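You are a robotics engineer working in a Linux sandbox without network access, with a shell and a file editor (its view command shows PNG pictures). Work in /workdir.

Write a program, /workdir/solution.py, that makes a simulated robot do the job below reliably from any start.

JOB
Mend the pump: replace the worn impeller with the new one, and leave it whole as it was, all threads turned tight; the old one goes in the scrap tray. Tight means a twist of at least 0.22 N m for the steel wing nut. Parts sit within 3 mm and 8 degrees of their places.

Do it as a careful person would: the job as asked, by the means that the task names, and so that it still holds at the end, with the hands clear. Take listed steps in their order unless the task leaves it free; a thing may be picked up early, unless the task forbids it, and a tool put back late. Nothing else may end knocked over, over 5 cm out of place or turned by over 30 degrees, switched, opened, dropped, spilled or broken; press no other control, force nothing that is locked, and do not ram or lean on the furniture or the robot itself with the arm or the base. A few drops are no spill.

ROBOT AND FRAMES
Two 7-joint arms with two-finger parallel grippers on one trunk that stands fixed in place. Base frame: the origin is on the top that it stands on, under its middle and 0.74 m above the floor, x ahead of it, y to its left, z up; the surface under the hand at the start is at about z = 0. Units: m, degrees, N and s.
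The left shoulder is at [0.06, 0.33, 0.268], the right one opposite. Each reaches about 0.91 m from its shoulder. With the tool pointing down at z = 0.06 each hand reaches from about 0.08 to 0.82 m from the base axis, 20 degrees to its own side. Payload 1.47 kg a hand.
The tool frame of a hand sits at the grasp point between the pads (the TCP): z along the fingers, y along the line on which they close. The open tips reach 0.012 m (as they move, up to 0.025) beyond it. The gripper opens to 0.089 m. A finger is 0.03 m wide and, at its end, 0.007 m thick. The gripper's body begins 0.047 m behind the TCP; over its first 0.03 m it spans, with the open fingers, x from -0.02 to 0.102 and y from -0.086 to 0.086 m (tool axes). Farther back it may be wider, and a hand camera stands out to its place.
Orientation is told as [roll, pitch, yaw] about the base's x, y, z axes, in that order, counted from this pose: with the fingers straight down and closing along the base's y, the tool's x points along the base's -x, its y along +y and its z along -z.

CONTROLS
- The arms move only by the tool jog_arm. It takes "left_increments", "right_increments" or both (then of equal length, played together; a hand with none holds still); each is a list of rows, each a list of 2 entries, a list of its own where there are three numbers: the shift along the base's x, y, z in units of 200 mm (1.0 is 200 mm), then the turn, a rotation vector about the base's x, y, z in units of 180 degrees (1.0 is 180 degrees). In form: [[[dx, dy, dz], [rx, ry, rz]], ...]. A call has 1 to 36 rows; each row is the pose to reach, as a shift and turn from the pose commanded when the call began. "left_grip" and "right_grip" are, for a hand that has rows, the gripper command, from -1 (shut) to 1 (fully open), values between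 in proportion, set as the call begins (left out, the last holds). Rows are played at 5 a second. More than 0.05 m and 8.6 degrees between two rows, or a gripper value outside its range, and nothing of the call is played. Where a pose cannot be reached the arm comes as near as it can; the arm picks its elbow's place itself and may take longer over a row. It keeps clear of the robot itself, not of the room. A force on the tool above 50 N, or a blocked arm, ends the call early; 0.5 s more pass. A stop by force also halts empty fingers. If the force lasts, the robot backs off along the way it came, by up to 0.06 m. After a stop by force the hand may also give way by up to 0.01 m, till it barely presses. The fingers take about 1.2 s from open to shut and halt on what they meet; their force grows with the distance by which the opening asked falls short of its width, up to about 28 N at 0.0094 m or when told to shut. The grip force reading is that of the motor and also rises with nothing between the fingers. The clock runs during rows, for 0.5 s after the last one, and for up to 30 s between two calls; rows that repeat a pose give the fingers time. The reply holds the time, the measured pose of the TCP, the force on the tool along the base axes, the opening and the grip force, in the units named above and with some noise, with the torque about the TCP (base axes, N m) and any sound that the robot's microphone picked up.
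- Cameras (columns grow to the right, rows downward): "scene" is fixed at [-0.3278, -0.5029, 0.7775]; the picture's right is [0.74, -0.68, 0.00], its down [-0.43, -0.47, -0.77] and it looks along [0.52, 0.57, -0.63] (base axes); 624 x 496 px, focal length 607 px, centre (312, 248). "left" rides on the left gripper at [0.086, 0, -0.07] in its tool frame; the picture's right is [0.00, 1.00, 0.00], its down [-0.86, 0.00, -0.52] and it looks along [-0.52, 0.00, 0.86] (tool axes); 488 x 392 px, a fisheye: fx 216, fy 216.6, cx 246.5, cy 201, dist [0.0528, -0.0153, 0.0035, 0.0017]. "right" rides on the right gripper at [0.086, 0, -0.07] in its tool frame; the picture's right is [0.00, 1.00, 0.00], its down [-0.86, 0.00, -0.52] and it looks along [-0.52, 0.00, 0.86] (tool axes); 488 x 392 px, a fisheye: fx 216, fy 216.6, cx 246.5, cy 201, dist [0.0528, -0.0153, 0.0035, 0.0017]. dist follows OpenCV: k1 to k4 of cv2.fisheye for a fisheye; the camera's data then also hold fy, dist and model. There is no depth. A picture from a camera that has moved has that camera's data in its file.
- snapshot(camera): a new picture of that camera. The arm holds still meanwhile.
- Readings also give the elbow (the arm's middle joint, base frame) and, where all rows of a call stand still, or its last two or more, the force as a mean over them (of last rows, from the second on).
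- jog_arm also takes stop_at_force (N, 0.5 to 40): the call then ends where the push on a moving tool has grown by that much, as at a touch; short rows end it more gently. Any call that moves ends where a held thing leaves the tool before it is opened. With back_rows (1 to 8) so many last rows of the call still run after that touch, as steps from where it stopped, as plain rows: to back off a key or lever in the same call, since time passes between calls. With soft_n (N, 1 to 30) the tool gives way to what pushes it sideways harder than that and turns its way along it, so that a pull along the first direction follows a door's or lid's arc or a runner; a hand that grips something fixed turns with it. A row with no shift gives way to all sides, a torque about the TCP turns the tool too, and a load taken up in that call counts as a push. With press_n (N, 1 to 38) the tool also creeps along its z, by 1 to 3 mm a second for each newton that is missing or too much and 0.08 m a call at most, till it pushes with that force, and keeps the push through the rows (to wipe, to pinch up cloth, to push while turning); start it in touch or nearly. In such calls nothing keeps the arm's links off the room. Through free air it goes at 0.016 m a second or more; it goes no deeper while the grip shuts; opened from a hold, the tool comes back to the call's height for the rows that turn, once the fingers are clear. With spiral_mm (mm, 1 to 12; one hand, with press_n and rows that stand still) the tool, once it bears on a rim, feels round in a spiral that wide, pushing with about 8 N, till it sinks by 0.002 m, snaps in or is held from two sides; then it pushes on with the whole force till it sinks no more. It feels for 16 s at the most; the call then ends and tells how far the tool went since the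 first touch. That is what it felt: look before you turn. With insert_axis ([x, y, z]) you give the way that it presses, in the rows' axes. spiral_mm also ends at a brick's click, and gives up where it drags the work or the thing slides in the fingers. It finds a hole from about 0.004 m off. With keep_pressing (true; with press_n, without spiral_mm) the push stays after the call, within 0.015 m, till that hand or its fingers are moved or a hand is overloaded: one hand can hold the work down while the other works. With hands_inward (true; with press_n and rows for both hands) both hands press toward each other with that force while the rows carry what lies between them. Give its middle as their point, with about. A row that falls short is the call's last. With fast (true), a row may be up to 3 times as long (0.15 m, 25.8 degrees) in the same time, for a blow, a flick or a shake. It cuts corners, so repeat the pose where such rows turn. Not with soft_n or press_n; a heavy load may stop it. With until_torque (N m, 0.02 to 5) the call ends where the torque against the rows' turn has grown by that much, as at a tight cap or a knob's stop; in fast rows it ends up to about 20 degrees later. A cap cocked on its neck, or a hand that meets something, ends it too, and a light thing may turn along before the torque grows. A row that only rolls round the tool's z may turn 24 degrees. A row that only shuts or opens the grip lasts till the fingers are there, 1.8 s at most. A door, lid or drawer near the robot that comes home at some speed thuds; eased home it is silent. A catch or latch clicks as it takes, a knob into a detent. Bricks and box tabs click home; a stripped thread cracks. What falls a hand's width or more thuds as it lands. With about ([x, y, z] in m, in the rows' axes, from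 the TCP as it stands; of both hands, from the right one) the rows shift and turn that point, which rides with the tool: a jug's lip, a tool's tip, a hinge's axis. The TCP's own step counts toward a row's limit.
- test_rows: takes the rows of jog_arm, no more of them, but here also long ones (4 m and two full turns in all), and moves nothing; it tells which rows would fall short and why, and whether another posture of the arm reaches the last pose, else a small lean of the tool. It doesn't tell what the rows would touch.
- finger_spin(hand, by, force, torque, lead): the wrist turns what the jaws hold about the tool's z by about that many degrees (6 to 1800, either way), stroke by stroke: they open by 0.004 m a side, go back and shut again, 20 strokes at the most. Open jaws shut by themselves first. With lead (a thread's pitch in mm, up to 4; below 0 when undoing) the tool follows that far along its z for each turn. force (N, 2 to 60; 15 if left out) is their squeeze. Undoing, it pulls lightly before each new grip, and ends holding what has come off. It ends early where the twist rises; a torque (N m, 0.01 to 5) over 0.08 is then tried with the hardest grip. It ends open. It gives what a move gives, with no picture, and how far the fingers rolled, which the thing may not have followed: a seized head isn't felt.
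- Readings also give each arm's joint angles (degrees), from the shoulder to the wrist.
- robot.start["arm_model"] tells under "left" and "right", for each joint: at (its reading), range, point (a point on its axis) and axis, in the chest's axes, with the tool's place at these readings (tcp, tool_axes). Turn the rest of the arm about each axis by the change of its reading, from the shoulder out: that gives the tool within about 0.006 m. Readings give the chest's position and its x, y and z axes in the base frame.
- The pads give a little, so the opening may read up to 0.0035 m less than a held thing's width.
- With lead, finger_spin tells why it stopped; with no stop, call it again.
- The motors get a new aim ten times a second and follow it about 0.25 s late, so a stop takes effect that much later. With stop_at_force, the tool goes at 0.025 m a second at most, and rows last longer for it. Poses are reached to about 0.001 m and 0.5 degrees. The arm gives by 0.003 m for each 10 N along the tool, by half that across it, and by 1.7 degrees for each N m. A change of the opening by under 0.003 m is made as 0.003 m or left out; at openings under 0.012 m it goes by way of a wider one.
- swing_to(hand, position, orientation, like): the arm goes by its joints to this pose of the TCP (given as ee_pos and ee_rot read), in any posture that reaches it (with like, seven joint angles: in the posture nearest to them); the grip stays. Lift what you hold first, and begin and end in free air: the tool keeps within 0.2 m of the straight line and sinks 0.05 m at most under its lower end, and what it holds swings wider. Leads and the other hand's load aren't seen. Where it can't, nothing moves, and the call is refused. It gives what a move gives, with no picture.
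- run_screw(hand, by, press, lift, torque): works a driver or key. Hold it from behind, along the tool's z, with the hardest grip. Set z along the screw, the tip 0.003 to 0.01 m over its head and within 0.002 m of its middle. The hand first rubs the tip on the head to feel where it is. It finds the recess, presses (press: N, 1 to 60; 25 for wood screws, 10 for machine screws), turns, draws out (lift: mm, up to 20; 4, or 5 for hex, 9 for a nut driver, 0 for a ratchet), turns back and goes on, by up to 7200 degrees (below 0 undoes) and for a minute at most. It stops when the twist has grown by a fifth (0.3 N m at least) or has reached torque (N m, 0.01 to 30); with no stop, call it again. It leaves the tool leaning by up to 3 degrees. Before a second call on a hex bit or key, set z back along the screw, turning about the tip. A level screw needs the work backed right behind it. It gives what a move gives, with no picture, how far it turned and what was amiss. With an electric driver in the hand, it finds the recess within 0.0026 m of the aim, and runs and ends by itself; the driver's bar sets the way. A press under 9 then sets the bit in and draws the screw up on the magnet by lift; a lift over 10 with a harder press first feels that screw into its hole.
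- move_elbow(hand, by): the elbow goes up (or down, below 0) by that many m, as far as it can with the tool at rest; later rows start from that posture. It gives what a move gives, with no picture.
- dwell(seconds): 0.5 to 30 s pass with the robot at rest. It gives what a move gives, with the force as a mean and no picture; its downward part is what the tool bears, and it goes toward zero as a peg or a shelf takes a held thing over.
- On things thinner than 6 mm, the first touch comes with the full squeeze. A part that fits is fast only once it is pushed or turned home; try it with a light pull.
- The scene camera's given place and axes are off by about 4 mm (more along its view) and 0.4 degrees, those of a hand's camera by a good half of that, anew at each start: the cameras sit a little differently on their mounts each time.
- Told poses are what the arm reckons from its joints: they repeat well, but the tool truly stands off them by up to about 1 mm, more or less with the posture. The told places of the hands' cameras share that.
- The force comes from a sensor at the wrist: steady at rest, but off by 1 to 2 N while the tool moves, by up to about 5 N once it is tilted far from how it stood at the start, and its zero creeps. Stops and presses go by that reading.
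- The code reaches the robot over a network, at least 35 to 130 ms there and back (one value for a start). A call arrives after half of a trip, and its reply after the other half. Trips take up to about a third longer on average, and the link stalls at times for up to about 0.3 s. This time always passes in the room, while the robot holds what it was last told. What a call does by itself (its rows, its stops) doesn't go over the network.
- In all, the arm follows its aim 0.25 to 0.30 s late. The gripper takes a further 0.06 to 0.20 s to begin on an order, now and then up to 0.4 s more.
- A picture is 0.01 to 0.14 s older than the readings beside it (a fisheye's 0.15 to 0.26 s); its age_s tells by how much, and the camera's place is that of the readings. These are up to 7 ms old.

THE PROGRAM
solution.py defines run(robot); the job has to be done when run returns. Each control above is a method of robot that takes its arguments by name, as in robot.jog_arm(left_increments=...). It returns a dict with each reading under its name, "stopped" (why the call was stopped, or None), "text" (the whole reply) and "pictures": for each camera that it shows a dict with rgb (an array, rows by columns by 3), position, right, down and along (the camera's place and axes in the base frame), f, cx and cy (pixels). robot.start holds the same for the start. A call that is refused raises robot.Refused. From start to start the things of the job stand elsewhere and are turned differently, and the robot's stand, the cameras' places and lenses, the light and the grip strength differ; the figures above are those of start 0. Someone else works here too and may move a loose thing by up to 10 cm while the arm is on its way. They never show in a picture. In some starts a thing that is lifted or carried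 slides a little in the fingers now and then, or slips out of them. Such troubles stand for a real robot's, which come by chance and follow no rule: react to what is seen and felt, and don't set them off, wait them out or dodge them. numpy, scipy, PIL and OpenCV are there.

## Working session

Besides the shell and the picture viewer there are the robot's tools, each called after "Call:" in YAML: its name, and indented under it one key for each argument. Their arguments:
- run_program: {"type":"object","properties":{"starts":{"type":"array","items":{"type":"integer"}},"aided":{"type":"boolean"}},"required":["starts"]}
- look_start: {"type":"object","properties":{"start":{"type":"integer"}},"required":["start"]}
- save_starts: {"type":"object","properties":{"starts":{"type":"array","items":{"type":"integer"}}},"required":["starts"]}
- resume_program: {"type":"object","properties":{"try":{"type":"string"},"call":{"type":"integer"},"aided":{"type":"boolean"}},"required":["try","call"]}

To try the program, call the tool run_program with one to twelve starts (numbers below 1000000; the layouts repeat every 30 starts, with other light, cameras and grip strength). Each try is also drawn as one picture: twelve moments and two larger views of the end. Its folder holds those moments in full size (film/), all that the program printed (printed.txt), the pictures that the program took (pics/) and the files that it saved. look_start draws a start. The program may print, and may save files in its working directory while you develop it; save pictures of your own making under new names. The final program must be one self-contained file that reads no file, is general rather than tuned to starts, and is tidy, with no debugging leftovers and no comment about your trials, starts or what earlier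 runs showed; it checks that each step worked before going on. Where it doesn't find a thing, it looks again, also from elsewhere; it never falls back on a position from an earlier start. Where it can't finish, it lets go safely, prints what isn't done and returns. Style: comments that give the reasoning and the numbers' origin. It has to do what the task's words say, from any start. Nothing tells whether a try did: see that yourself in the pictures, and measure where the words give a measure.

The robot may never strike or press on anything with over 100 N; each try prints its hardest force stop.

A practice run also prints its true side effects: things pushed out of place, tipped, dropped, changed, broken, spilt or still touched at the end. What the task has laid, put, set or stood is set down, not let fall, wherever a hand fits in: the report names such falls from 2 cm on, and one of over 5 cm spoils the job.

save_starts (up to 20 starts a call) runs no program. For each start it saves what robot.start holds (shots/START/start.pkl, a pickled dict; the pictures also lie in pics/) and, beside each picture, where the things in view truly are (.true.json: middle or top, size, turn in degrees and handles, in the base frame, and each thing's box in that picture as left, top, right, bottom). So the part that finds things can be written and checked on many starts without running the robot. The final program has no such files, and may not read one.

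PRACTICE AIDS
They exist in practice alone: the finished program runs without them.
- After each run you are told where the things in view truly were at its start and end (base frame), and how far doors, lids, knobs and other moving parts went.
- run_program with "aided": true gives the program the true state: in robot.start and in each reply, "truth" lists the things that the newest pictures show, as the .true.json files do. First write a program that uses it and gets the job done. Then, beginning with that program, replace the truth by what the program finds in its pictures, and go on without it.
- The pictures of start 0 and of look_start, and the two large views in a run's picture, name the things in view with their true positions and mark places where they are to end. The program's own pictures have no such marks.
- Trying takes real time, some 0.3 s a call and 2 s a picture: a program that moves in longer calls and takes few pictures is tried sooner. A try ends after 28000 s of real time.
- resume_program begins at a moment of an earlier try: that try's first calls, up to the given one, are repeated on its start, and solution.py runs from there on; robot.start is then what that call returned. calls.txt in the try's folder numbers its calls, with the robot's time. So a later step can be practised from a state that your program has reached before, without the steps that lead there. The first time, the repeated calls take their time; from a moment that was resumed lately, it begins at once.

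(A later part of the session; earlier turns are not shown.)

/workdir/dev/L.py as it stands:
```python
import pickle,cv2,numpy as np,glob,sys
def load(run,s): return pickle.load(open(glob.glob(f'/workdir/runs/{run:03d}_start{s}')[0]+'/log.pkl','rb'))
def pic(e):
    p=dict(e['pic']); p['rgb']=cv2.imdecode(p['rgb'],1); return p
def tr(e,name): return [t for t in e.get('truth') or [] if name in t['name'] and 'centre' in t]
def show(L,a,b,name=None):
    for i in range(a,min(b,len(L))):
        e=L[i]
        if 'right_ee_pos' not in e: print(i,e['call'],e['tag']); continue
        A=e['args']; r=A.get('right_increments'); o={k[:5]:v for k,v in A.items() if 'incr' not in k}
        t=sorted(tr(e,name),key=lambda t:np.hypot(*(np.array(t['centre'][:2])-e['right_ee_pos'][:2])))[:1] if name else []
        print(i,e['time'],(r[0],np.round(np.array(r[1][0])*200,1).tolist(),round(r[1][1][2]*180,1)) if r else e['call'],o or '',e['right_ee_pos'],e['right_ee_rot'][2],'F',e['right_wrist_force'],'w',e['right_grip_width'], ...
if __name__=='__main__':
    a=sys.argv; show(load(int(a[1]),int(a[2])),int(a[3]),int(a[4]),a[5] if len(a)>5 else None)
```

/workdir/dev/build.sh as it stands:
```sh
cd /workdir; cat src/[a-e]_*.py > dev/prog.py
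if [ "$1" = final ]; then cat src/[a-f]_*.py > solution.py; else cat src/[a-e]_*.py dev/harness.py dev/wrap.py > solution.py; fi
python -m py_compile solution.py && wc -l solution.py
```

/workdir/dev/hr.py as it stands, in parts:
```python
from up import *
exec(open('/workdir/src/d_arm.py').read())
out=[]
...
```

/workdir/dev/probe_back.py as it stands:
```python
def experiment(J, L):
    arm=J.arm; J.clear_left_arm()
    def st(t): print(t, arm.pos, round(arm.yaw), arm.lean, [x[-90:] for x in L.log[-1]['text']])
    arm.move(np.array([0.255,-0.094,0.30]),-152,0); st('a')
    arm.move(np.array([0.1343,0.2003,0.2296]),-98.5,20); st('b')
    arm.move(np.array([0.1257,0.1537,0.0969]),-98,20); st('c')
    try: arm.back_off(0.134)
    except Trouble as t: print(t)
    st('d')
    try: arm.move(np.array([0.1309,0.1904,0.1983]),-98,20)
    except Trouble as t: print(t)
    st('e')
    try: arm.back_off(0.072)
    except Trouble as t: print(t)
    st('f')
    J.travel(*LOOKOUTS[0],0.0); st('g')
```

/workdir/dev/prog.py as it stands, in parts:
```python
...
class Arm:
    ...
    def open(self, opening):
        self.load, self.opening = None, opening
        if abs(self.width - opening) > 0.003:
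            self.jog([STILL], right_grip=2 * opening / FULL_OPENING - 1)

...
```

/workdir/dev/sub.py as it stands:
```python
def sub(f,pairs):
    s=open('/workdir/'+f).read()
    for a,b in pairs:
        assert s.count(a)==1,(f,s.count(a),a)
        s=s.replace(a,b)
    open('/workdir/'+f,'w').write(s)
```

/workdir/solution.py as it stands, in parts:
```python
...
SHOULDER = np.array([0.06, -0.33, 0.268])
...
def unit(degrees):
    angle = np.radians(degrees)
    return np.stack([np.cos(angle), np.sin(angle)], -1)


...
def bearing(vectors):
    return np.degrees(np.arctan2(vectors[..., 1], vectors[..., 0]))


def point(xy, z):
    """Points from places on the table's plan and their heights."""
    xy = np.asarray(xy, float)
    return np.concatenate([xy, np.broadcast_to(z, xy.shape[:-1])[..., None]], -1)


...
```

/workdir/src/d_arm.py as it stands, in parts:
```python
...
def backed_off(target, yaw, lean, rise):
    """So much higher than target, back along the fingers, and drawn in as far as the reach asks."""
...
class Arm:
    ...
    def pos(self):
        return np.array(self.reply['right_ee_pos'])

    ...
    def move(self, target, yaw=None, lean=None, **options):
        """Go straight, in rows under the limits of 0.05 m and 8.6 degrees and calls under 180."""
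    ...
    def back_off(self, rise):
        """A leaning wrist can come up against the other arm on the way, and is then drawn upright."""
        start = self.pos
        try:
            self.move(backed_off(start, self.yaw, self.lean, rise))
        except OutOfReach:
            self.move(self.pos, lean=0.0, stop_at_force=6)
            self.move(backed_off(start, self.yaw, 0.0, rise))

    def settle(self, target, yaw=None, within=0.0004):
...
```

```bash
cd /workdir; python - <<'E'
import sys; sys.path.insert(0,'dev')
from L import *
L=load(52,72)
for i,e in enumerate(L):
    print(i,e['right_ee_pos'],e['right_ee_rot'],e['right_elbow'],e['stopped'],str(e['text'])[-150:],e['args'].get('right_increments',[0])[0])
E
cat > /tmp/la.py <<'E'
import pickle
s=pickle.load(open('/workdir/shots/0/start.pkl','rb'))
for j in s['arm_model']['left']['joints'] if 'joints' in s['arm_model']['left'] else s['arm_model']['left']: print(j)
E
python /tmp/la.py
```

```text
0 [0.2986, -0.2538, 0.4561] [0.0, 0.0, 0.0] [0.0072, -0.4861, 0.5162] None [] 0
1 [0.2759, -0.1699, 0.3745] [0.1, -0.1, -79.6] [-0.049, -0.4269, 0.5271] None [] 11
2 [0.2546, -0.094, 0.2992] [-0.2, -0.1, -152.0] [-0.071, -0.3699, 0.532] None [] 10
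3 [0.1348, 0.2005, 0.2298] [0.1, -19.9, -98.6] [0.151, -0.1389, 0.4771] None [] 9
4 [0.1261, 0.153, 0.0981] [0.0, -19.7, -98.0] [0.165, -0.16, 0.4891] None [] 4
5 [0.1304, 0.1908, 0.2003] [0.2, -20.2, -98.1] [0.1519, -0.146, 0.4831] None ['right hand out of reach, approached as far as the arm can: row 4 (row 4: the arm would meet the other arm; short by 0.033 m and 0.0 degrees)'] 4
6 [0.1307, 0.1905, 0.2007] [0.1, -17.7, -98.1] [0.151, -0.1571, 0.4921] None ['right hand out of reach, approached as far as the arm can: row 1 (row 1: the arm would meet the other arm; short by 0.0 m and 4.0 degrees)'] 3
7 [0.1267, 0.1525, 0.2309] [-0.1, -15.9, -98.0] [0.1341, -0.203, 0.5271] None [] 2
8 [0.1303, 0.1908, 0.1988] [0.0, -19.9, -98.2] [0.1531, -0.147, 0.4839] None [] 2
9 [0.1305, 0.1904, 0.1986] [0.0, -19.8, -98.2] [0.152, -0.1479, 0.4851] None ['right hand out of reach, approached as far as the arm can: row 1 (row 1: the arm would meet the other arm; short by 0.039 m and 0.0 degrees)'] 2
10 [0.1306, 0.19, 0.1987] [0.3, -17.7, -98.2] [0.1511, -0.1569, 0.4931] None ['right hand out of reach, approached as far as the arm can: row 1 (row 1: the arm would meet the other arm; short by 0.0 m and 4.0 degrees)'] 3
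11 [0.1304, 0.19, 0.1988] [0.2, -17.7, -98.2] [0.1511, -0.1569, 0.4931] None ['right hand out of reach, approached as far as the arm can: row 1 (row 1: the arm would meet the other arm; short by 0.036 m and 2.0 degrees)'] 2
12 [0.1304, 0.19, 0.1988] [0.2, -17.7, -98.2] [0.1511, -0.1569, 0.4931] None ['right hand out of reach, approached as far as the arm can: row 1 (row 1: the arm would meet the other arm; short by 0.039 m and 2.0 degrees)'] 3
13 [0.1304, 0.19, 0.1988] [0.2, -17.7, -98.2] [0.1511, -0.1569, 0.4931] None ['right hand out of reach, approached as far as the arm can: row 1 (row 1: the arm would meet the other arm; short by 0.0 m and 7.0 degrees)'] 3
14 [0.1304, 0.19, 0.1988] [0.2, -17.7, -98.2] [0.1511, -0.1569, 0.4931] None ['right hand out of reach, approached as far as the arm can: row 1 (row 1: the arm would meet the other arm; short by 0.037 m and 2.0 degrees)'] 3
at
range
point
axis
slides
tcp
tool_axes
```

View /workdir/runs/052_start72/film.png

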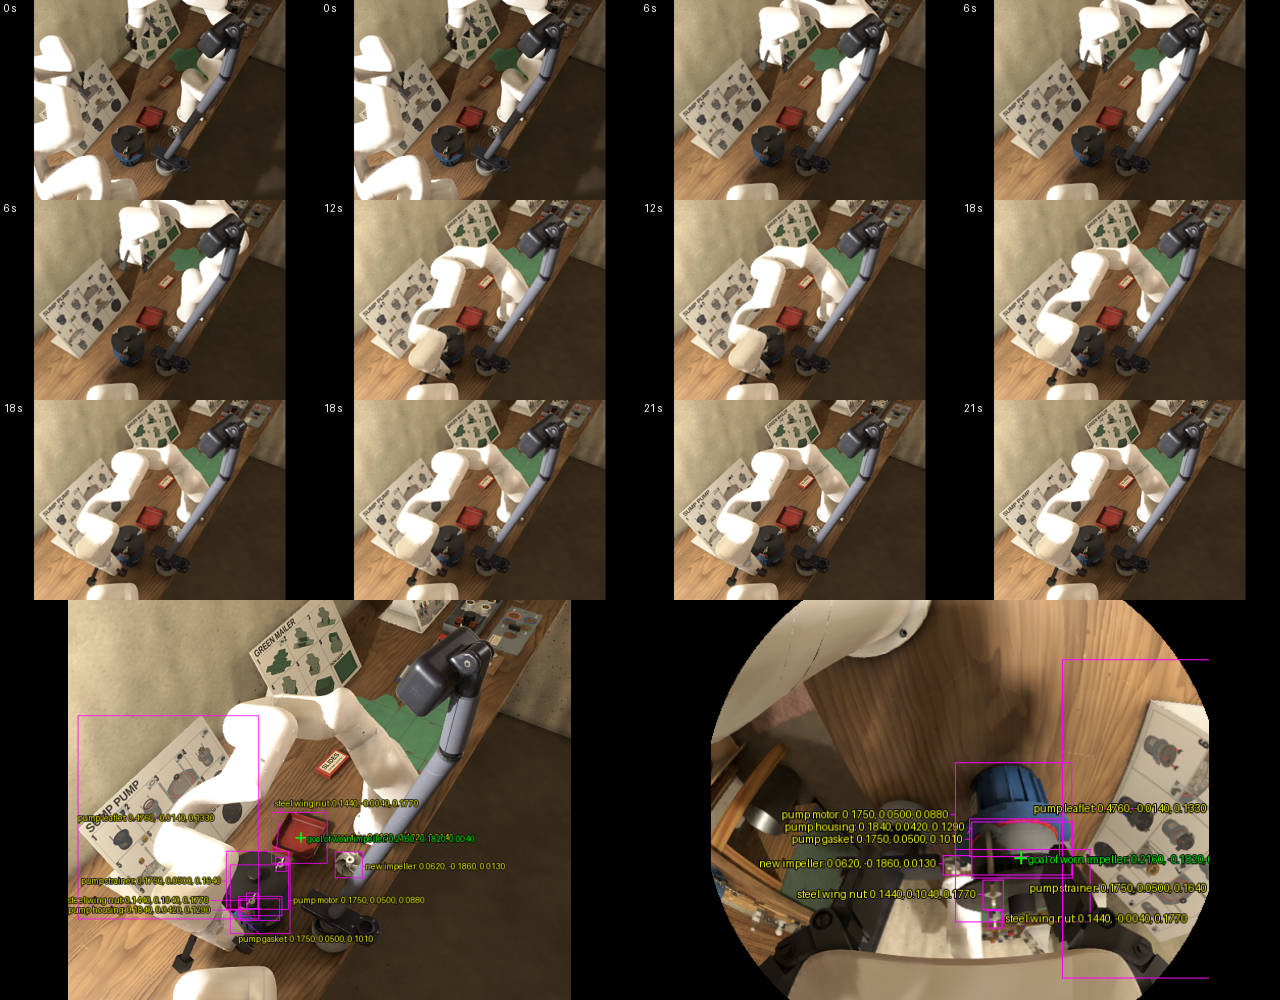

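```bash
cd /workdir/dev; python - <<'E'
from sub import sub
sub('src/d_arm.py',[
('''        """A leaning wrist can come up against the other arm on the way, and is then drawn upright."""
        start = self.pos
        try:
            self.move(backed_off(start, self.yaw, self.lean, rise))
        except OutOfReach:
            self.move(self.pos, lean=0.0, stop_at_force=6)
            self.move(backed_off(start, self.yaw, 0.0, rise))
''','''        """A hand that would meet the other arm on the way also goes 0.05 away from that."""
        target = backed_off(self.pos, self.yaw, self.lean, rise)
        try:
            self.move(target)
        except OutOfReach:
            away = unit(bearing(self.pos - SHOULDER * (1, -1, 1)))
            self.move(point(self.pos[:2] + 0.05 * away, target[2]), stop_at_force=6)
''')])
E
cd /workdir; sh dev/build.sh; cat dev/probe_back.py >> solution.py
```

```text
1608 solution.py
```

Call:
run_program:
  starts: [72]
  aided: true

```text
start 72: the program ran to its end; ended at 27 s after 12 calls; force stops 0; side effects: none; picture: runs/053_start72/film.png
truly, at the start (base frame, m): pump gasket middle [0.175, 0.05, 0.101], turned -90.0 degrees; new impeller middle [0.062, -0.186, 0.013], turned -139.0 degrees; pump housing middle [0.184, 0.042, 0.129], turned -90.0 degrees; pump strainer middle [0.175, 0.05, 0.164], turned -90.0 degrees; steel wing nut middle [0.237, 0.05, 0.177], turned -90.0 degrees; steel wing nut middle [0.144, 0.104, 0.177], turned -90.0 degrees; steel wing nut middle [0.144, -0.004, 0.177], turned -90.0 degrees; scrap tray top [0.216, -0.182, 0.004], turned 99.0 degrees; pump leaflet middle [0.476, -0.014, 0.133], turned -89.0 degrees; pump motor middle [0.175, 0.05, 0.088], turned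 -90.0 degrees
truly, at the end (base frame, m): pump gasket middle [0.175, 0.05, 0.101], turned -90.0 degrees; new impeller middle [0.062, -0.186, 0.013], turned -139.0 degrees; pump housing middle [0.184, 0.042, 0.129], turned -90.0 degrees; pump strainer middle [0.175, 0.05, 0.164], turned -90.0 degrees; steel wing nut middle [0.237, 0.05, 0.177], turned -90.0 degrees; steel wing nut middle [0.144, 0.104, 0.177], turned -90.0 degrees; steel wing nut middle [0.144, -0.004, 0.177], turned -90.0 degrees; scrap tray top [0.216, -0.182, 0.004], turned 99.0 degrees; slide box middle [0.28, -0.46, 0.01], turned -94.0 degrees; pump leaflet middle [0.476, -0.014, 0.133], turned -89.0 degrees; scrap tray middle [0.216, -0.182, 0.014], turned -81.0 degrees
3/9s a [ 0.2546 -0.0942  0.2992] -152 -0.0 []
4/11s b [0.1354 0.2013 0.2301] -99 20.0 []
5/12s c [0.1251 0.1522 0.0967] -98 20.0 []
7/17s d [0.1518 0.1441 0.2306] -98 20.0 []
8/18s e [0.1313 0.1904 0.1979] -98 20.0 []
10/22s f [0.1545 0.148  0.2705] -98 20.0 []
12/27s g [ 0.4195 -0.3313  0.3298] -180 -0.0 []
```

```bash
cd /workdir; sh dev/build.sh final; python -m pyflakes solution.py 2>&1 | head; grep -n -e "open(" -e pickle -e truth solution.py | grep -v -e "arm.open" -e "def open" -e "the_open"; rm -rf old/src54; cp -r src old/src54; cp solution.py old/solution54.py
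```

```text
1543 solution.py
python3.13: No module named pyflakes
```

Call:
run_program:
  starts: [85,86,87,88,89,90,91,92,93,94,95,96]

```text
start 85: the program ran to its end; ended at 1471 s after 929 calls; force stops 0; side effects: none; picture: runs/054_start85/film.png
truly, at the start (base frame, m): pump gasket middle [0.175, 0.05, 0.101], turned -90.0 degrees; new impeller middle [0.042, -0.161, 0.013], turned 28.0 degrees; pump housing middle [0.184, 0.042, 0.129], turned -90.0 degrees; pump strainer middle [0.175, 0.05, 0.164], turned -90.0 degrees; steel wing nut middle [0.237, 0.05, 0.177], turned -90.0 degrees; steel wing nut middle [0.144, 0.104, 0.177], turned -90.0 degrees; steel wing nut middle [0.144, -0.004, 0.177], turned -90.0 degrees; scrap tray top [0.301, -0.138, 0.004], turned 66.0 degrees; pump leaflet middle [0.509, 0.06, 0.133], turned -94.0 degrees; pump motor middle [0.175, 0.05, 0.088], turned -90.0 degrees; scrap tray middle [0.301, -0.138, 0.014], turned -114.0 degrees
truly, at the end (base frame, m): pump gasket middle [0.176, 0.051, 0.101], turned -90.0 degrees; new impeller middle [0.176, 0.051, 0.125], turned 28.0 degrees; pump housing middle [0.185, 0.043, 0.129], turned -90.0 degrees; pump strainer middle [0.176, 0.051, 0.164], turned -89.0 degrees; steel wing nut middle [0.238, 0.051, 0.177], turned -50.0 degrees; steel wing nut middle [0.144, 0.104, 0.177], turned -37.0 degrees; steel wing nut middle [0.145, -0.003, 0.177], turned -42.0 degrees; worn impeller middle [0.302, -0.142, 0.017], turned -90.0 degrees; scrap tray top [0.301, -0.138, 0.004], turned 66.0 degrees; slide box middle [0.28, -0.46, 0.01], turned -94.0 degrees; scrap tray middle [0.301, -0.138, 0.014], turned -114.0 degrees
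truly, parts that move: green mailer left lid wing turns from 90 (shut) to 0 (open) degrees: 0 at the start, 0 to 0 on the way, 0 at the end; green mailer left back ear turns from 90 (shut) to 0 (open) degrees: 0 at the start, 0 to 0 on the way, 0 at the end; green mailer left inner wall turns from 90 (shut) to 0 (open) degrees: -0 at the start, -0 to -0 on the way, -0 at the end; green mailer left wall top turns from 90 (shut) to 0 (open) degrees: -0 at the start, -0 to -0 on the way, -0 at the end; green mailer tuck flap turns from 90 (shut) to 0 (open) degrees: -0 at the start, -0 to -0 on the way, -0 at the end; green mailer lid turns from 90 (shut) to 0 (open) degrees: -0 at the start, -0 to -0 on the way, -0 at the end; green mailer left outer wall turns from 90 (shut) to 0 (open) degrees: -0 at the start, -0 to -0 on the way, -0 at the end
Trouble: the first wing nut slipped out of the fingers
The pump is mended.

start 86: the program ran to its end; ended at 1457 s after 898 calls; force stops 0; side effects: none; picture: runs/054_start86/film.png
truly, at the start (base frame, m): pump gasket middle [0.175, 0.05, 0.101], turned -90.0 degrees; new impeller middle [0.028, -0.19, 0.013], turned -13.0 degrees; pump housing middle [0.184, 0.042, 0.129], turned -90.0 degrees; pump strainer middle [0.175, 0.05, 0.164], turned -90.0 degrees; steel wing nut middle [0.237, 0.05, 0.177], turned -90.0 degrees; steel wing nut middle [0.144, 0.104, 0.177], turned -90.0 degrees; steel wing nut middle [0.144, -0.004, 0.177], turned -90.0 degrees; scrap tray top [0.218, -0.175, 0.004], turned -4.0 degrees; pump leaflet middle [0.479, 0.019, 0.133], turned -99.0 degrees; pump motor middle [0.175, 0.05, 0.088], turned -90.0 degrees; scrap tray middle [0.218, -0.175, 0.014],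 turned 176.0 degrees
truly, at the end (base frame, m): pump gasket middle [0.176, 0.052, 0.101], turned -90.0 degrees; new impeller middle [0.176, 0.051, 0.125], turned -30.0 degrees; pump housing middle [0.185, 0.044, 0.129], turned -90.0 degrees; pump strainer middle [0.175, 0.052, 0.164], turned -90.0 degrees; steel wing nut middle [0.238, 0.052, 0.176], turned -134.0 degrees; steel wing nut middle [0.144, 0.105, 0.176], turned -143.0 degrees; steel wing nut middle [0.145, -0.003, 0.176], turned -124.0 degrees; worn impeller middle [0.217, -0.178, 0.017], turned -90.0 degrees; scrap tray top [0.218, -0.175, 0.004], turned -4.0 degrees; slide box middle [0.28, -0.46, 0.01], turned -94.0 degrees; scrap tray middle [0.218, -0.175, 0.014], turned 176.0 degrees; pump leaflet middle [0.479, 0.019, 0.133], turned -99.0 degrees
truly, parts that move: green mailer left lid wing turns from 90 (shut) to 0 (open) degrees: 0 at the start, 0 to 0 on the way, 0 at the end; green mailer tuck flap turns from 90 (shut) to 0 (open) degrees: -0 at the start, -0 to -0 on the way, -0 at the end; green mailer left back ear turns from 90 (shut) to 0 (open) degrees: 0 at the start, 0 to 0 on the way, 0 at the end; green mailer lid turns from 90 (shut) to 0 (open) degrees: -0 at the start, -0 to -0 on the way, -0 at the end; green mailer left inner wall turns from 90 (shut) to 0 (open) degrees: -0 at the start, -0 to -0 on the way, -0 at the end; green mailer left wall top turns from 90 (shut) to 0 (open) degrees: -0 at the start, -0 to -0 on the way, -0 at the end; green mailer back wall turns from 90 (shut) to 0 (open) degrees: -0 at the start, -0 to -0 on the way, -0 at the end; green mailer left outer wall turns from 90 (shut) to 0 (open) degrees: -0 at the start, -0 to -0 on the way, -0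 at the end
The pump is mended.

start 87: the program ran to its end; ended at 1452 s after 910 calls; force stops 0; side effects: none; picture: runs/054_start87/film.png
truly, at the start (base frame, m): pump gasket middle [0.175, 0.05, 0.101], turned -90.0 degrees; new impeller middle [0.034, -0.195, 0.013], turned -133.0 degrees; pump housing middle [0.184, 0.042, 0.129], turned -90.0 degrees; pump strainer middle [0.175, 0.05, 0.164], turned -90.0 degrees; steel wing nut middle [0.237, 0.05, 0.177], turned -90.0 degrees; steel wing nut middle [0.144, 0.104, 0.177], turned -90.0 degrees; steel wing nut middle [0.144, -0.004, 0.177], turned -90.0 degrees; scrap tray top [0.184, -0.192, 0.004], turned 85.0 degrees; pump leaflet middle [0.47, 0.107, 0.133], turned -83.0 degrees; pump motor middle [0.175, 0.05, 0.088], turned -90.0 degrees; scrap tray middle [0.184, -0.192, 0.014], turned -95.0 degrees
truly, at the end (base frame, m): pump gasket middle [0.175, 0.05, 0.101], turned -90.0 degrees; new impeller middle [0.176, 0.05, 0.125], turned -150.0 degrees; pump housing middle [0.184, 0.041, 0.129], turned -90.0 degrees; pump strainer middle [0.176, 0.051, 0.164], turned -90.0 degrees; steel wing nut middle [0.237, 0.05, 0.177], turned -69.0 degrees; steel wing nut middle [0.144, 0.103, 0.177], turned -56.0 degrees; steel wing nut middle [0.145, -0.004, 0.177], turned -41.0 degrees; worn impeller middle [0.182, -0.197, 0.017], turned -91.0 degrees; scrap tray top [0.184, -0.192, 0.004], turned 85.0 degrees; slide box middle [0.28, -0.46, 0.01], turned -94.0 degrees; scrap tray middle [0.184, -0.192, 0.014], turned -95.0 degrees
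truly, parts that move: green mailer left lid wing turns from 90 (shut) to 0 (open) degrees: 0 at the start, 0 to 0 on the way, 0 at the end; green mailer left back ear turns from 90 (shut) to 0 (open) degrees: 0 at the start, 0 to 0 on the way, 0 at the end; green mailer left inner wall turns from 90 (shut) to 0 (open) degrees: -0 at the start, -0 to -0 on the way, -0 at the end; green mailer left wall top turns from 90 (shut) to 0 (open) degrees: -0 at the start, -0 to -0 on the way, -0 at the end; green mailer tuck flap turns from 90 (shut) to 0 (open) degrees: -0 at the start, -0 to -0 on the way, -0 at the end; green mailer left outer wall turns from 90 (shut) to 0 (open) degrees: -0 at the start, -0 to -0 on the way, -0 at the end
Trouble: the wear ring slipped out of the fingers
The pump is mended.

start 88: the program ran to its end; ended at 1532 s after 900 calls; force stops 0; side effects: none; picture: runs/054_start88/film.png
truly, at the start (base frame, m): pump gasket middle [0.175, 0.05, 0.101], turned -90.0 degrees; new impeller middle [0.024, -0.136, 0.013], turned -161.0 degrees; pump housing middle [0.184, 0.042, 0.129], turned -90.0 degrees; pump strainer middle [0.175, 0.05, 0.164], turned -90.0 degrees; steel wing nut middle [0.237, 0.05, 0.177], turned -90.0 degrees; steel wing nut middle [0.144, 0.104, 0.177], turned -90.0 degrees; steel wing nut middle [0.144, -0.004, 0.177], turned -90.0 degrees; scrap tray top [0.301, -0.199, 0.004], turned 123.0 degrees; pump leaflet middle [0.386, 0.22, 0.133], turned -90.0 degrees
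truly, at the end (base frame, m): pump gasket middle [0.176, 0.051, 0.101], turned -90.0 degrees; new impeller middle [0.176, 0.051, 0.125], turned -150.0 degrees; pump housing middle [0.185, 0.043, 0.129], turned -90.0 degrees; pump strainer middle [0.175, 0.051, 0.164], turned -90.0 degrees; steel wing nut middle [0.238, 0.051, 0.177], turned -66.0 degrees; steel wing nut middle [0.145, 0.105, 0.177], turned -41.0 degrees; steel wing nut middle [0.145, -0.003, 0.177], turned -44.0 degrees; worn impeller middle [0.303, -0.199, 0.017], turned -89.0 degrees; scrap tray top [0.301, -0.199, 0.004], turned 123.0 degrees; scrap tray middle [0.301, -0.199, 0.014], turned -57.0 degrees; slide box middle [0.28, -0.46, 0.01], turned -94.0 degrees; pump leaflet middle [0.386, 0.22, 0.133], turned -90.0 degrees
truly, parts that move: green mailer left inner wall turns from 90 (shut) to 0 (open) degrees: -0 at the start, -0 to -0 on the way, -0 at the end; green mailer left lid wing turns from 90 (shut) to 0 (open) degrees: 0 at the start, 0 to 0 on the way, 0 at the end; green mailer tuck flap turns from 90 (shut) to 0 (open) degrees: -0 at the start, -0 to -0 on the way, -0 at the end; green mailer left back ear turns from 90 (shut) to 0 (open) degrees: 0 at the start, 0 to 0 on the way, 0 at the end; green mailer lid turns from 90 (shut) to 0 (open) degrees: -0 at the start, -0 to -0 on the way, -0 at the end; green mailer left wall top turns from 90 (shut) to 0 (open) degrees: -0 at the start, -0 to -0 on the way, -0 at the end; green mailer left outer wall turns from 90 (shut) to 0 (open) degrees: -0 at the start, -0 to -0 on the way, -0 at the end
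The pump is mended.

start 89: the program ran to its end; ended at 1438 s after 915 calls; force stops 0; side effects: none; picture: runs/054_start89/film.png
truly, at the start (base frame, m): pump gasket middle [0.175, 0.05, 0.101], turned -90.0 degrees; new impeller middle [0.093, -0.123, 0.013], turned 58.0 degrees; pump housing middle [0.184, 0.042, 0.129], turned -90.0 degrees; pump strainer middle [0.175, 0.05, 0.164], turned -90.0 degrees; steel wing nut middle [0.237, 0.05, 0.177], turned -90.0 degrees; steel wing nut middle [0.144, 0.104, 0.177], turned -90.0 degrees; steel wing nut middle [0.144, -0.004, 0.177], turned -90.0 degrees; scrap tray top [0.256, -0.146, 0.004], turned 37.0 degrees; pump leaflet middle [0.437, 0.217, 0.133], turned -97.0 degrees; pump motor middle [0.175, 0.05, 0.088], turned -90.0 degrees; scrap tray middle [0.256, -0.146, 0.014], turned -143.0 degrees
truly, at the end (base frame, m): pump gasket middle [0.176, 0.049, 0.101], turned -90.0 degrees; new impeller middle [0.176, 0.05, 0.125], turned 27.0 degrees; pump housing middle [0.185, 0.041, 0.129], turned -90.0 degrees; pump strainer middle [0.177, 0.049, 0.164], turned -90.0 degrees; steel wing nut middle [0.238, 0.049, 0.177], turned 97.0 degrees; steel wing nut middle [0.145, 0.103, 0.177], turned -68.0 degrees; steel wing nut middle [0.145, -0.004, 0.177], turned -47.0 degrees; worn impeller middle [0.256, -0.15, 0.017], turned -90.0 degrees; scrap tray top [0.256, -0.146, 0.004], turned 37.0 degrees; slide box middle [0.28, -0.46, 0.01], turned -94.0 degrees; scrap tray middle [0.256, -0.146, 0.014], turned -143.0 degrees; pump leaflet middle [0.437, 0.217, 0.133], turned -97.0 degrees
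truly, parts that move: green mailer left lid wing turns from 90 (shut) to 0 (open) degrees: 0 at the start, 0 to 0 on the way, 0 at the end; green mailer left back ear turns from 90 (shut) to 0 (open) degrees: 0 at the start, 0 to 0 on the way, 0 at the end; green mailer left inner wall turns from 90 (shut) to 0 (open) degrees: -0 at the start, -0 to -0 on the way, -0 at the end; green mailer left wall top turns from 90 (shut) to 0 (open) degrees: -0 at the start, -0 to -0 on the way, -0 at the end; green mailer tuck flap turns from 90 (shut) to 0 (open) degrees: -0 at the start, -0 to -0 on the way, -0 at the end; green mailer left outer wall turns from 90 (shut) to 0 (open) degrees: -0 at the start, -0 to -0 on the way, -0 at the end
The pump is mended.

start 90: the program ran to its end; ended at 1586 s after 1079 calls; force stops 0; side effects: none; picture: runs/054_start90/film.png
truly, at the start (base frame, m): pump gasket middle [0.175, 0.05, 0.101], turned -90.0 degrees; new impeller middle [0.053, -0.136, 0.013], turned 57.0 degrees; pump housing middle [0.184, 0.042, 0.129], turned -90.0 degrees; pump strainer middle [0.175, 0.05, 0.164], turned -90.0 degrees; steel wing nut middle [0.237, 0.05, 0.177], turned -90.0 degrees; steel wing nut middle [0.144, 0.104, 0.177], turned -90.0 degrees; steel wing nut middle [0.144, -0.004, 0.177], turned -90.0 degrees; scrap tray top [0.225, -0.113, 0.004], turned 84.0 degrees; pump leaflet middle [0.463, 0.07, 0.133], turned -92.0 degrees; pump motor middle [0.175, 0.05, 0.088], turned -90.0 degrees
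truly, at the end (base frame, m): pump gasket middle [0.128, 0.109, 0.074], turned 164.0 degrees; shaft seal middle [0.175, 0.051, 0.109], turned -90.0 degrees; new impeller middle [0.053, -0.136, 0.013], turned 29.0 degrees; pump housing middle [0.28, 0.18, 0.054], turned -89.0 degrees; wear ring middle [0.491, -0.369, 0.007], turned -90.0 degrees; pump strainer middle [0.27, 0.189, 0.025], turned -90.0 degrees; impeller cap middle [0.3, -0.34, 0.006], turned -91.0 degrees; steel wing nut middle [0.38, -0.399, 0.01], turned -168.0 degrees; steel wing nut middle [0.52, -0.27, 0.01], turned -159.0 degrees; steel wing nut middle [0.37, -0.48, 0.01], turned -175.0 degrees; worn impeller middle [0.223, -0.114, 0.017], turned -90.0 degrees; scrap tray top [0.225, -0.113, 0.004], turned 84.0 degrees; slide box middle [0.28, -0.46, 0.01], turned -94.0 degrees; scrap tray middle [0.225, -0.113, 0.014], turned -96.0 degrees
truly, parts that move: green mailer left lid wing turns from 90 (shut) to 0 (open) degrees: 0 at the start, 0 to 0 on the way, 0 at the end; green mailer left back ear turns from 90 (shut) to 0 (open) degrees: 0 at the start, 0 to 0 on the way, 0 at the end; green mailer left inner wall turns from 90 (shut) to 0 (open) degrees: -0 at the start, -0 to -0 on the way, -0 at the end; green mailer tuck flap turns from 90 (shut) to 0 (open) degrees: -0 at the start, -0 to -0 on the way, -0 at the end; green mailer left wall top turns from 90 (shut) to 0 (open) degrees: -0 at the start, -0 to -0 on the way, -0 at the end; green mailer lid turns from 90 (shut) to 0 (open) degrees: -0 at the start, -0 to -0 on the way, -0 at the end
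Trouble: the gasket slipped out of the fingers
Trouble: the gasket is not to be found
Trouble: the gasket is not to be found
Trouble: the gasket is not to be found
Trouble: the gasket is not to be found
Trouble: the gasket is not to be found
Trouble: the gasket is not to be found
Trouble: the gasket is not to be found
Not done: put on the gasket; put on the new impeller; put on the impeller cap; put on the housing; put on the wear ring; put on the strainer; put on the first wing nut; put on the second wing nut; put on the third wing nut; tighten the first wing nut to 0.1 N m; tighten the second wing nut to 0.1 N m; tighten the third wing nut to 0.1 N m; tighten the first wing nut to 0.25 N m; tighten the second wing nut to 0.25 N m; tighten the third wing nut to 0.25 N m; tighten the first wing nut to 0.4 N m; tighten the second wing nut to 0.4 N m; tighten the third wing nut to 0.4 N m; tighten the first wing nut to 0.4 N m; tighten the second wing nut to 0.4 N m; tighten the third wing nut to 0.4 N m; see that the worn impeller is still in the tray.

start 91: the program ran to its end; ended at 1432 s after 903 calls; force stops 0; side effects: none; picture: runs/054_start91/film.png
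truly, at the start (base frame, m): pump gasket middle [0.175, 0.05, 0.101], turned -90.0 degrees; new impeller middle [0.112, -0.126, 0.013], turned 46.0 degrees; pump housing middle [0.184, 0.042, 0.129], turned -90.0 degrees; pump strainer middle [0.175, 0.05, 0.164], turned -90.0 degrees; steel wing nut middle [0.237, 0.05, 0.177], turned -90.0 degrees; steel wing nut middle [0.144, 0.104, 0.177], turned -90.0 degrees; steel wing nut middle [0.144, -0.004, 0.177], turned -90.0 degrees; scrap tray top [0.245, -0.156, 0.004], turned 86.0 degrees; pump leaflet middle [0.415, 0.165, 0.133], turned -98.0 degrees; pump motor middle [0.175, 0.05, 0.088], turned -90.0 degrees
truly, at the end (base frame, m): pump gasket middle [0.175, 0.049, 0.101], turned -90.0 degrees; new impeller middle [0.175, 0.05, 0.125], turned 29.0 degrees; pump housing middle [0.184, 0.041, 0.129], turned -90.0 degrees; pump strainer middle [0.175, 0.051, 0.164], turned -90.0 degrees; steel wing nut middle [0.237, 0.05, 0.177], turned -53.0 degrees; steel wing nut middle [0.144, 0.104, 0.177], turned -35.0 degrees; steel wing nut middle [0.144, -0.004, 0.177], turned 135.0 degrees; worn impeller middle [0.243, -0.16, 0.017], turned -89.0 degrees; scrap tray top [0.245, -0.156, 0.004], turned 86.0 degrees; slide box middle [0.28, -0.46, 0.01], turned -94.0 degrees; scrap tray middle [0.245, -0.156, 0.014], turned -94.0 degrees
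truly, parts that move: green mailer left lid wing turns from 90 (shut) to 0 (open) degrees: 0 at the start, 0 to 0 on the way, 0 at the end; green mailer left back ear turns from 90 (shut) to 0 (open) degrees: 0 at the start, 0 to 0 on the way, 0 at the end; green mailer left inner wall turns from 90 (shut) to 0 (open) degrees: -0 at the start, -0 to -0 on the way, -0 at the end; green mailer tuck flap turns from 90 (shut) to 0 (open) degrees: -0 at the start, -0 to -0 on the way, -0 at the end; green mailer left outer wall turns from 90 (shut) to 0 (open) degrees: -0 at the start, -0 to -0 on the way, -0 at the end; green mailer lid turns from 90 (shut) to 0 (open) degrees: -0 at the start, -0 to -0 on the way, -0 at the end; green mailer left wall top turns from 90 (shut) to 0 (open) degrees: -0 at the start, -0 to -0 on the way, -0 at the end
The pump is mended.

start 92: the program ran to its end; ended at 1436 s after 925 calls; force stops 0; side effects: none; picture: runs/054_start92/film.png
truly, at the start (base frame, m): pump gasket middle [0.175, 0.05, 0.101], turned -90.0 degrees; new impeller middle [0.032, -0.159, 0.013], turned 25.0 degrees; pump housing middle [0.184, 0.042, 0.129], turned -90.0 degrees; pump strainer middle [0.175, 0.05, 0.164], turned -90.0 degrees; steel wing nut middle [0.237, 0.05, 0.177], turned -90.0 degrees; steel wing nut middle [0.144, 0.104, 0.177], turned -90.0 degrees; steel wing nut middle [0.144, -0.004, 0.177], turned -90.0 degrees; scrap tray top [0.287, -0.186, 0.004], turned 99.0 degrees; pump leaflet middle [0.464, 0.207, 0.133], turned -101.0 degrees; pump motor middle [0.175, 0.05, 0.088], turned -90.0 degrees; scrap tray middle [0.287, -0.186, 0.014], turned -81.0 degrees
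truly, at the end (base frame, m): pump gasket middle [0.176, 0.052, 0.101], turned -91.0 degrees; new impeller middle [0.176, 0.05, 0.125], turned 29.0 degrees; pump housing middle [0.185, 0.044, 0.129], turned -90.0 degrees; pump strainer middle [0.177, 0.05, 0.164], turned -90.0 degrees; steel wing nut middle [0.238, 0.05, 0.176], turned 111.0 degrees; steel wing nut middle [0.145, 0.105, 0.176], turned -127.0 degrees; steel wing nut middle [0.144, -0.003, 0.176], turned -136.0 degrees; worn impeller middle [0.286, -0.189, 0.017], turned -90.0 degrees; scrap tray top [0.287, -0.186, 0.004], turned 99.0 degrees; slide box middle [0.28, -0.46, 0.01], turned -94.0 degrees; scrap tray middle [0.287, -0.186, 0.014], turned -81.0 degrees; pump leaflet middle [0.464, 0.207, 0.133], turned -101.0 degrees
truly, parts that move: green mailer left lid wing turns from 90 (shut) to 0 (open) degrees: 0 at the start, 0 to 0 on the way, 0 at the end; green mailer left back ear turns from 90 (shut) to 0 (open) degrees: 0 at the start, 0 to 0 on the way, 0 at the end; green mailer left inner wall turns from 90 (shut) to 0 (open) degrees: -0 at the start, -0 to -0 on the way, -0 at the end; green mailer tuck flap turns from 90 (shut) to 0 (open) degrees: -0 at the start, -0 to -0 on the way, -0 at the end; green mailer left wall top turns from 90 (shut) to 0 (open) degrees: -0 at the start, -0 to -0 on the way, -0 at the end; green mailer lid turns from 90 (shut) to 0 (open) degrees: -0 at the start, -0 to -0 on the way, -0 at the end; green mailer left outer wall turns from 90 (shut) to 0 (open) degrees: -0 at the start, -0 to -0 on the way, -0 at the end
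The pump is mended.

start 93: the program ran to its end; ended at 1495 s after 980 calls; force stops 0; side effects: none; picture: runs/054_start93/film.png
truly, at the start (base frame, m): pump gasket middle [0.175, 0.05, 0.101], turned -90.0 degrees; new impeller middle [0.098, -0.216, 0.013], turned -166.0 degrees; pump housing middle [0.184, 0.042, 0.129], turned -90.0 degrees; pump strainer middle [0.175, 0.05, 0.164], turned -90.0 degrees; steel wing nut middle [0.237, 0.05, 0.177], turned -90.0 degrees; steel wing nut middle [0.144, 0.104, 0.177], turned -90.0 degrees; steel wing nut middle [0.144, -0.004, 0.177], turned -90.0 degrees; scrap tray top [0.245, -0.168, 0.004], turned 84.0 degrees; pump leaflet middle [0.479, 0.068, 0.133], turned -104.0 degrees; scrap tray middle [0.245, -0.168, 0.014], turned -96.0 degrees; pump motor middle [0.175, 0.05, 0.088], turned -90.0 degrees
truly, at the end (base frame, m): pump gasket middle [0.176, 0.051, 0.101], turned -89.0 degrees; new impeller middle [0.176, 0.05, 0.125], turned -148.0 degrees; pump housing middle [0.185, 0.042, 0.129], turned -89.0 degrees; pump strainer middle [0.176, 0.05, 0.164], turned -90.0 degrees; steel wing nut middle [0.237, 0.05, 0.177], turned -74.0 degrees; steel wing nut middle [0.144, 0.104, 0.177], turned -33.0 degrees; steel wing nut middle [0.145, -0.004, 0.177], turned -42.0 degrees; worn impeller middle [0.246, -0.169, 0.017], turned -89.0 degrees; scrap tray top [0.245, -0.168, 0.004], turned 84.0 degrees; slide box middle [0.28, -0.46, 0.01], turned -94.0 degrees; scrap tray middle [0.245, -0.168, 0.014], turned -96.0 degrees
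truly, parts that move: green mailer left lid wing turns from 90 (shut) to 0 (open) degrees: 0 at the start, 0 to 0 on the way, 0 at the end; green mailer left back ear turns from 90 (shut) to 0 (open) degrees: 0 at the start, 0 to 0 on the way, 0 at the end; green mailer left inner wall turns from 90 (shut) to 0 (open) degrees: -0 at the start, -0 to -0 on the way, -0 at the end; green mailer left wall top turns from 90 (shut) to 0 (open) degrees: -0 at the start, -0 to -0 on the way, -0 at the end; green mailer tuck flap turns from 90 (shut) to 0 (open) degrees: -0 at the start, -0 to -0 on the way, -0 at the end; green mailer lid turns from 90 (shut) to 0 (open) degrees: -0 at the start, -0 to -0 on the way, -0 at the end; green mailer left outer wall turns from 90 (shut) to 0 (open) degrees: -0 at the start, -0 to -0 on the way, -0 at the end
Trouble: the fingers shut to 0.0 m, not on the wear ring
The pump is mended.

start 94: the program ran to its end; ended at 1952 s after 2191 calls; force stops 0; side effects: none; picture: runs/054_start94/film.png
truly, at the start (base frame, m): pump gasket middle [0.175, 0.05, 0.101], turned -90.0 degrees; new impeller middle [0.086, -0.149, 0.013], turned 93.0 degrees; pump housing middle [0.184, 0.042, 0.129], turned -90.0 degrees; pump strainer middle [0.175, 0.05, 0.164], turned -90.0 degrees; steel wing nut middle [0.237, 0.05, 0.177], turned -90.0 degrees; steel wing nut middle [0.144, 0.104, 0.177], turned -90.0 degrees; steel wing nut middle [0.144, -0.004, 0.177], turned -90.0 degrees; scrap tray top [0.324, -0.181, 0.004], turned 82.0 degrees; pump leaflet middle [0.516, 0.079, 0.133], turned -91.0 degrees; scrap tray middle [0.324, -0.181, 0.014], turned -98.0 degrees; pump motor middle [0.175, 0.05, 0.088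], turned -90.0 degrees
truly, at the end (base frame, m): pump gasket middle [0.321, 0.16, 0.002], turned -90.0 degrees; new impeller middle [0.086, -0.149, 0.013], turned 93.0 degrees; pump housing middle [0.33, 0.152, 0.029], turned -90.0 degrees; wear ring middle [0.319, -0.037, 0.007], turned -89.0 degrees; pump strainer middle [0.48, -0.239, 0.025], turned -89.0 degrees; impeller cap middle [0.123, 0.236, 0.006], turned -89.0 degrees; steel wing nut middle [0.21, -0.13, 0.01], turned -115.0 degrees; steel wing nut middle [0.3, -0.319, 0.01], turned -144.0 degrees; steel wing nut middle [0.379, -0.329, 0.01], turned -144.0 degrees; worn impeller middle [0.175, 0.05, 0.125], turned -90.0 degrees; scrap tray top [0.324, -0.181, 0.004], turned 82.0 degrees; scrap tray middle [0.324, -0.181, 0.014], turned -98.0 degrees; slide box middle [0.28, -0.46, 0.01], turned -94.0 degrees
truly, parts that move: green mailer left inner wall turns from 90 (shut) to 0 (open) degrees: -0 at the start, -0 to -0 on the way, -0 at the end; green mailer left lid wing turns from 90 (shut) to 0 (open) degrees: 0 at the start, 0 to 0 on the way, 0 at the end; green mailer left back ear turns from 90 (shut) to 0 (open) degrees: 0 at the start, 0 to 0 on the way, 0 at the end; green mailer left outer wall turns from 90 (shut) to 0 (open) degrees: -0 at the start, -0 to -0 on the way, -0 at the end; green mailer lid turns from 90 (shut) to 0 (open) degrees: -0 at the start, -0 to -0 on the way, -0 at the end; green mailer left wall top turns from 90 (shut) to 0 (open) degrees: -0 at the start, -0 to -0 on the way, -0 at the end; green mailer tuck flap turns from 90 (shut) to 0 (open) degrees: -0 at the start, -0 to -0 on the way, -0 at the end
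Trouble: the impeller cap is not to be found
Trouble: the impeller cap is not to be found
Trouble: the impeller cap is not to be found
Trouble: the impeller cap is not to be found
Trouble: the impeller cap is not to be found
Trouble: the impeller cap is not to be found
Trouble: the impeller cap is not to be found
Trouble: the fingers shut to 0.0 m, not on the impeller cap
Not done: take off the impeller cap; put the worn impeller in the tray; see that the shaft is bare; put on the new impeller; put on the impeller cap; put on the housing; have the gasket under the housing; put on the wear ring; put on the strainer; put on the first wing nut; put on the second wing nut; put on the third wing nut; tighten the first wing nut to 0.1 N m; tighten the second wing nut to 0.1 N m; tighten the third wing nut to 0.1 N m; tighten the first wing nut to 0.25 N m; tighten the second wing nut to 0.25 N m; tighten the third wing nut to 0.25 N m; tighten the first wing nut to 0.4 N m; tighten the second wing nut to 0.4 N m; tighten the third wing nut to 0.4 N m; tighten the first wing nut to 0.4 N m; tighten the second wing nut to 0.4 N m; tighten the third wing nut to 0.4 N m; see that the worn impeller is still in the tray.

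start 95: the program ran to its end; ended at 1496 s after 895 calls; force stops 0; side effects: none; picture: runs/054_start95/film.png
truly, at the start (base frame, m): pump gasket middle [0.175, 0.05, 0.101], turned -90.0 degrees; new impeller middle [0.09, -0.13, 0.013], turned -16.0 degrees; pump housing middle [0.184, 0.042, 0.129], turned -90.0 degrees; pump strainer middle [0.175, 0.05, 0.164], turned -90.0 degrees; steel wing nut middle [0.237, 0.05, 0.177], turned -90.0 degrees; steel wing nut middle [0.144, 0.104, 0.177], turned -90.0 degrees; steel wing nut middle [0.144, -0.004, 0.177], turned -90.0 degrees; scrap tray top [0.296, -0.148, 0.004], turned -76.0 degrees; pump leaflet middle [0.424, 0.188, 0.133], turned -104.0 degrees; pump motor middle [0.175, 0.05, 0.088], turned -90.0 degrees; scrap tray middle [0.296, -0.148, 0.014], turned 104.0 degrees
truly, at the end (base frame, m): pump gasket middle [0.174, 0.051, 0.101], turned -90.0 degrees; new impeller middle [0.174, 0.051, 0.125], turned -29.0 degrees; pump housing middle [0.183, 0.043, 0.129], turned -90.0 degrees; pump strainer middle [0.174, 0.05, 0.164], turned -89.0 degrees; steel wing nut middle [0.236, 0.051, 0.177], turned -48.0 degrees; steel wing nut middle [0.142, 0.104, 0.177], turned -38.0 degrees; steel wing nut middle [0.144, -0.004, 0.177], turned -44.0 degrees; worn impeller middle [0.297, -0.151, 0.017], turned -90.0 degrees; scrap tray top [0.296, -0.148, 0.004], turned -76.0 degrees; slide box middle [0.28, -0.46, 0.01], turned -94.0 degrees; scrap tray middle [0.296, -0.148, 0.014], turned 104.0 degrees; pump leaflet middle [0.424, 0.188, 0.133], turned -104.0 degrees
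truly, parts that move: green mailer left lid wing turns from 90 (shut) to 0 (open) degrees: 0 at the start, 0 to 0 on the way, 0 at the end; green mailer left inner wall turns from 90 (shut) to 0 (open) degrees: -0 at the start, -0 to -0 on the way, -0 at the end; green mailer left outer wall turns from 90 (shut) to 0 (open) degrees: -0 at the start, -0 to -0 on the way, -0 at the end; green mailer tuck flap turns from 90 (shut) to 0 (open) degrees: -0 at the start, -0 to -0 on the way, -0 at the end; green mailer left back ear turns from 90 (shut) to 0 (open) degrees: 0 at the start, 0 to 0 on the way, 0 at the end; green mailer lid turns from 90 (shut) to 0 (open) degrees: -0 at the start, -0 to -0 on the way, -0 at the end; green mailer left wall top turns from 90 (shut) to 0 (open) degrees: -0 at the start, -0 to -0 on the way, -0 at the end
The pump is mended.

start 96: the program ran to its end; ended at 1367 s after 886 calls; force stops 0; side effects: none; picture: runs/054_start96/film.png
truly, at the start (base frame, m): pump gasket middle [0.175, 0.05, 0.101], turned -90.0 degrees; new impeller middle [0.075, -0.113, 0.013], turned -45.0 degrees; pump housing middle [0.184, 0.042, 0.129], turned -90.0 degrees; pump strainer middle [0.175, 0.05, 0.164], turned -90.0 degrees; steel wing nut middle [0.237, 0.05, 0.177], turned -90.0 degrees; steel wing nut middle [0.144, 0.104, 0.177], turned -90.0 degrees; steel wing nut middle [0.144, -0.004, 0.177], turned -90.0 degrees; scrap tray top [0.363, -0.147, 0.004], turned 102.0 degrees; pump leaflet middle [0.426, 0.208, 0.133], turned -97.0 degrees
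truly, at the end (base frame, m): pump gasket middle [0.176, 0.05, 0.101], turned -90.0 degrees; new impeller middle [0.175, 0.05, 0.125], turned -29.0 degrees; pump housing middle [0.185, 0.042, 0.129], turned -90.0 degrees; pump strainer middle [0.176, 0.051, 0.164], turned -90.0 degrees; steel wing nut middle [0.237, 0.05, 0.177], turned -67.0 degrees; steel wing nut middle [0.144, 0.104, 0.177], turned -47.0 degrees; steel wing nut middle [0.145, -0.004, 0.177], turned -43.0 degrees; worn impeller middle [0.364, -0.15, 0.017], turned -89.0 degrees; scrap tray top [0.363, -0.147, 0.004], turned 102.0 degrees; slide box middle [0.28, -0.46, 0.01], turned -94.0 degrees; scrap tray middle [0.363, -0.147, 0.014], turned -78.0 degrees; pump leaflet middle [0.426, 0.208, 0.133], turned -97.0 degrees
truly, parts that move: green mailer left lid wing turns from 90 (shut) to 0 (open) degrees: 0 at the start, 0 to 0 on the way, 0 at the end; green mailer left inner wall turns from 90 (shut) to 0 (open) degrees: -0 at the start, -0 to -0 on the way, -0 at the end; green mailer left back ear turns from 90 (shut) to 0 (open) degrees: 0 at the start, 0 to 0 on the way, 0 at the end; green mailer left wall top turns from 90 (shut) to 0 (open) degrees: -0 at the start, -0 to -0 on the way, -0 at the end; green mailer left outer wall turns from 90 (shut) to 0 (open) degrees: -0 at the start, -0 to -0 on the way, -0 at the end
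The pump is mended.
```

```bash
cd /workdir; cat dev/off.py; ls runs/054_start94 | head; sed -n 325,400p runs/054_start94/calls.txt | cut -c1-150 | grep -v test_rows | head -50
```

```text
from L import *
import json,os
src=''.join(open(f'/workdir/src/{n}.py').read()+'\n\n' for n in ('a_head','b_shape','c_view','d_arm','e_job'))
exec(src)
def P(run,s,i):
    b=f'/workdir/runs/{run:03d}_start{s}/pics/{i:03d}_right'
    p=json.load(open(b+'.json')); p['rgb']=cv2.imread(b+'.png')[...,::-1].copy(); return p
def idx(run,s): return sorted(int(os.path.basename(f).split('_')[0]) for f in glob.glob(f'/workdir/runs/{run:03d}_start{s}/pics/*_right.png'))
def sheet(run,s,ii,cols=3,k=1.2):
    ims=[]
    for i in ii:
        im=P(run,s,i)['rgb'][...,::-1]; im=(255*(im/255)**0.75).astype(np.uint8); im=cv2.resize(im,None,fx=k,fy=k,interpolation=cv2.INTER_CUBIC); cv2.putText(im,str(i),(5,18),0,0.6,(255,255,0),1); ims.append(im)
    while len(ims)%cols: ims.append(ims[0]*0)
    cv2.imwrite('/workdir/pics/a.png',np.vstack([np.hstack(ims[r:r+cols]) for r in range(0,len(ims),cols)]))
calls.txt
film
film.png
pics
printed.txt
solution.py
325 513.5 s jog_arm
326 514.6 s jog_arm
327 516.2 s jog_arm
328 518.0 s jog_arm
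329 520.7 s jog_arm
330 522.9 s jog_arm
331 524.1 s jog_arm
332 525.0 s jog_arm
334 526.3 s jog_arm
335 527.3 s dwell
336 527.4 s snapshot
337 528.9 s jog_arm
338 530.1 s jog_arm
339 531.7 s jog_arm
340 532.6 s jog_arm
341 533.7 s dwell
342 533.7 s snapshot
343 535.0 s jog_arm
344 537.4 s jog_arm
345 538.1 s jog_arm
346 538.9 s jog_arm
347 539.7 s jog_arm
348 541.0 s jog_arm
349 542.4 s jog_arm
350 543.8 s jog_arm
351 545.5 s jog_arm
352 547.3 s jog_arm
353 550.0 s jog_arm
354 552.3 s jog_arm
355 553.5 s jog_arm
356 554.4 s jog_arm
358 555.3 s jog_arm
359 556.3 s dwell
360 556.4 s snapshot
362 558.4 s jog_arm
363 559.4 s dwell
364 559.5 s snapshot
366 561.8 s jog_arm
367 562.9 s dwell
368 562.9 s snapshot
```

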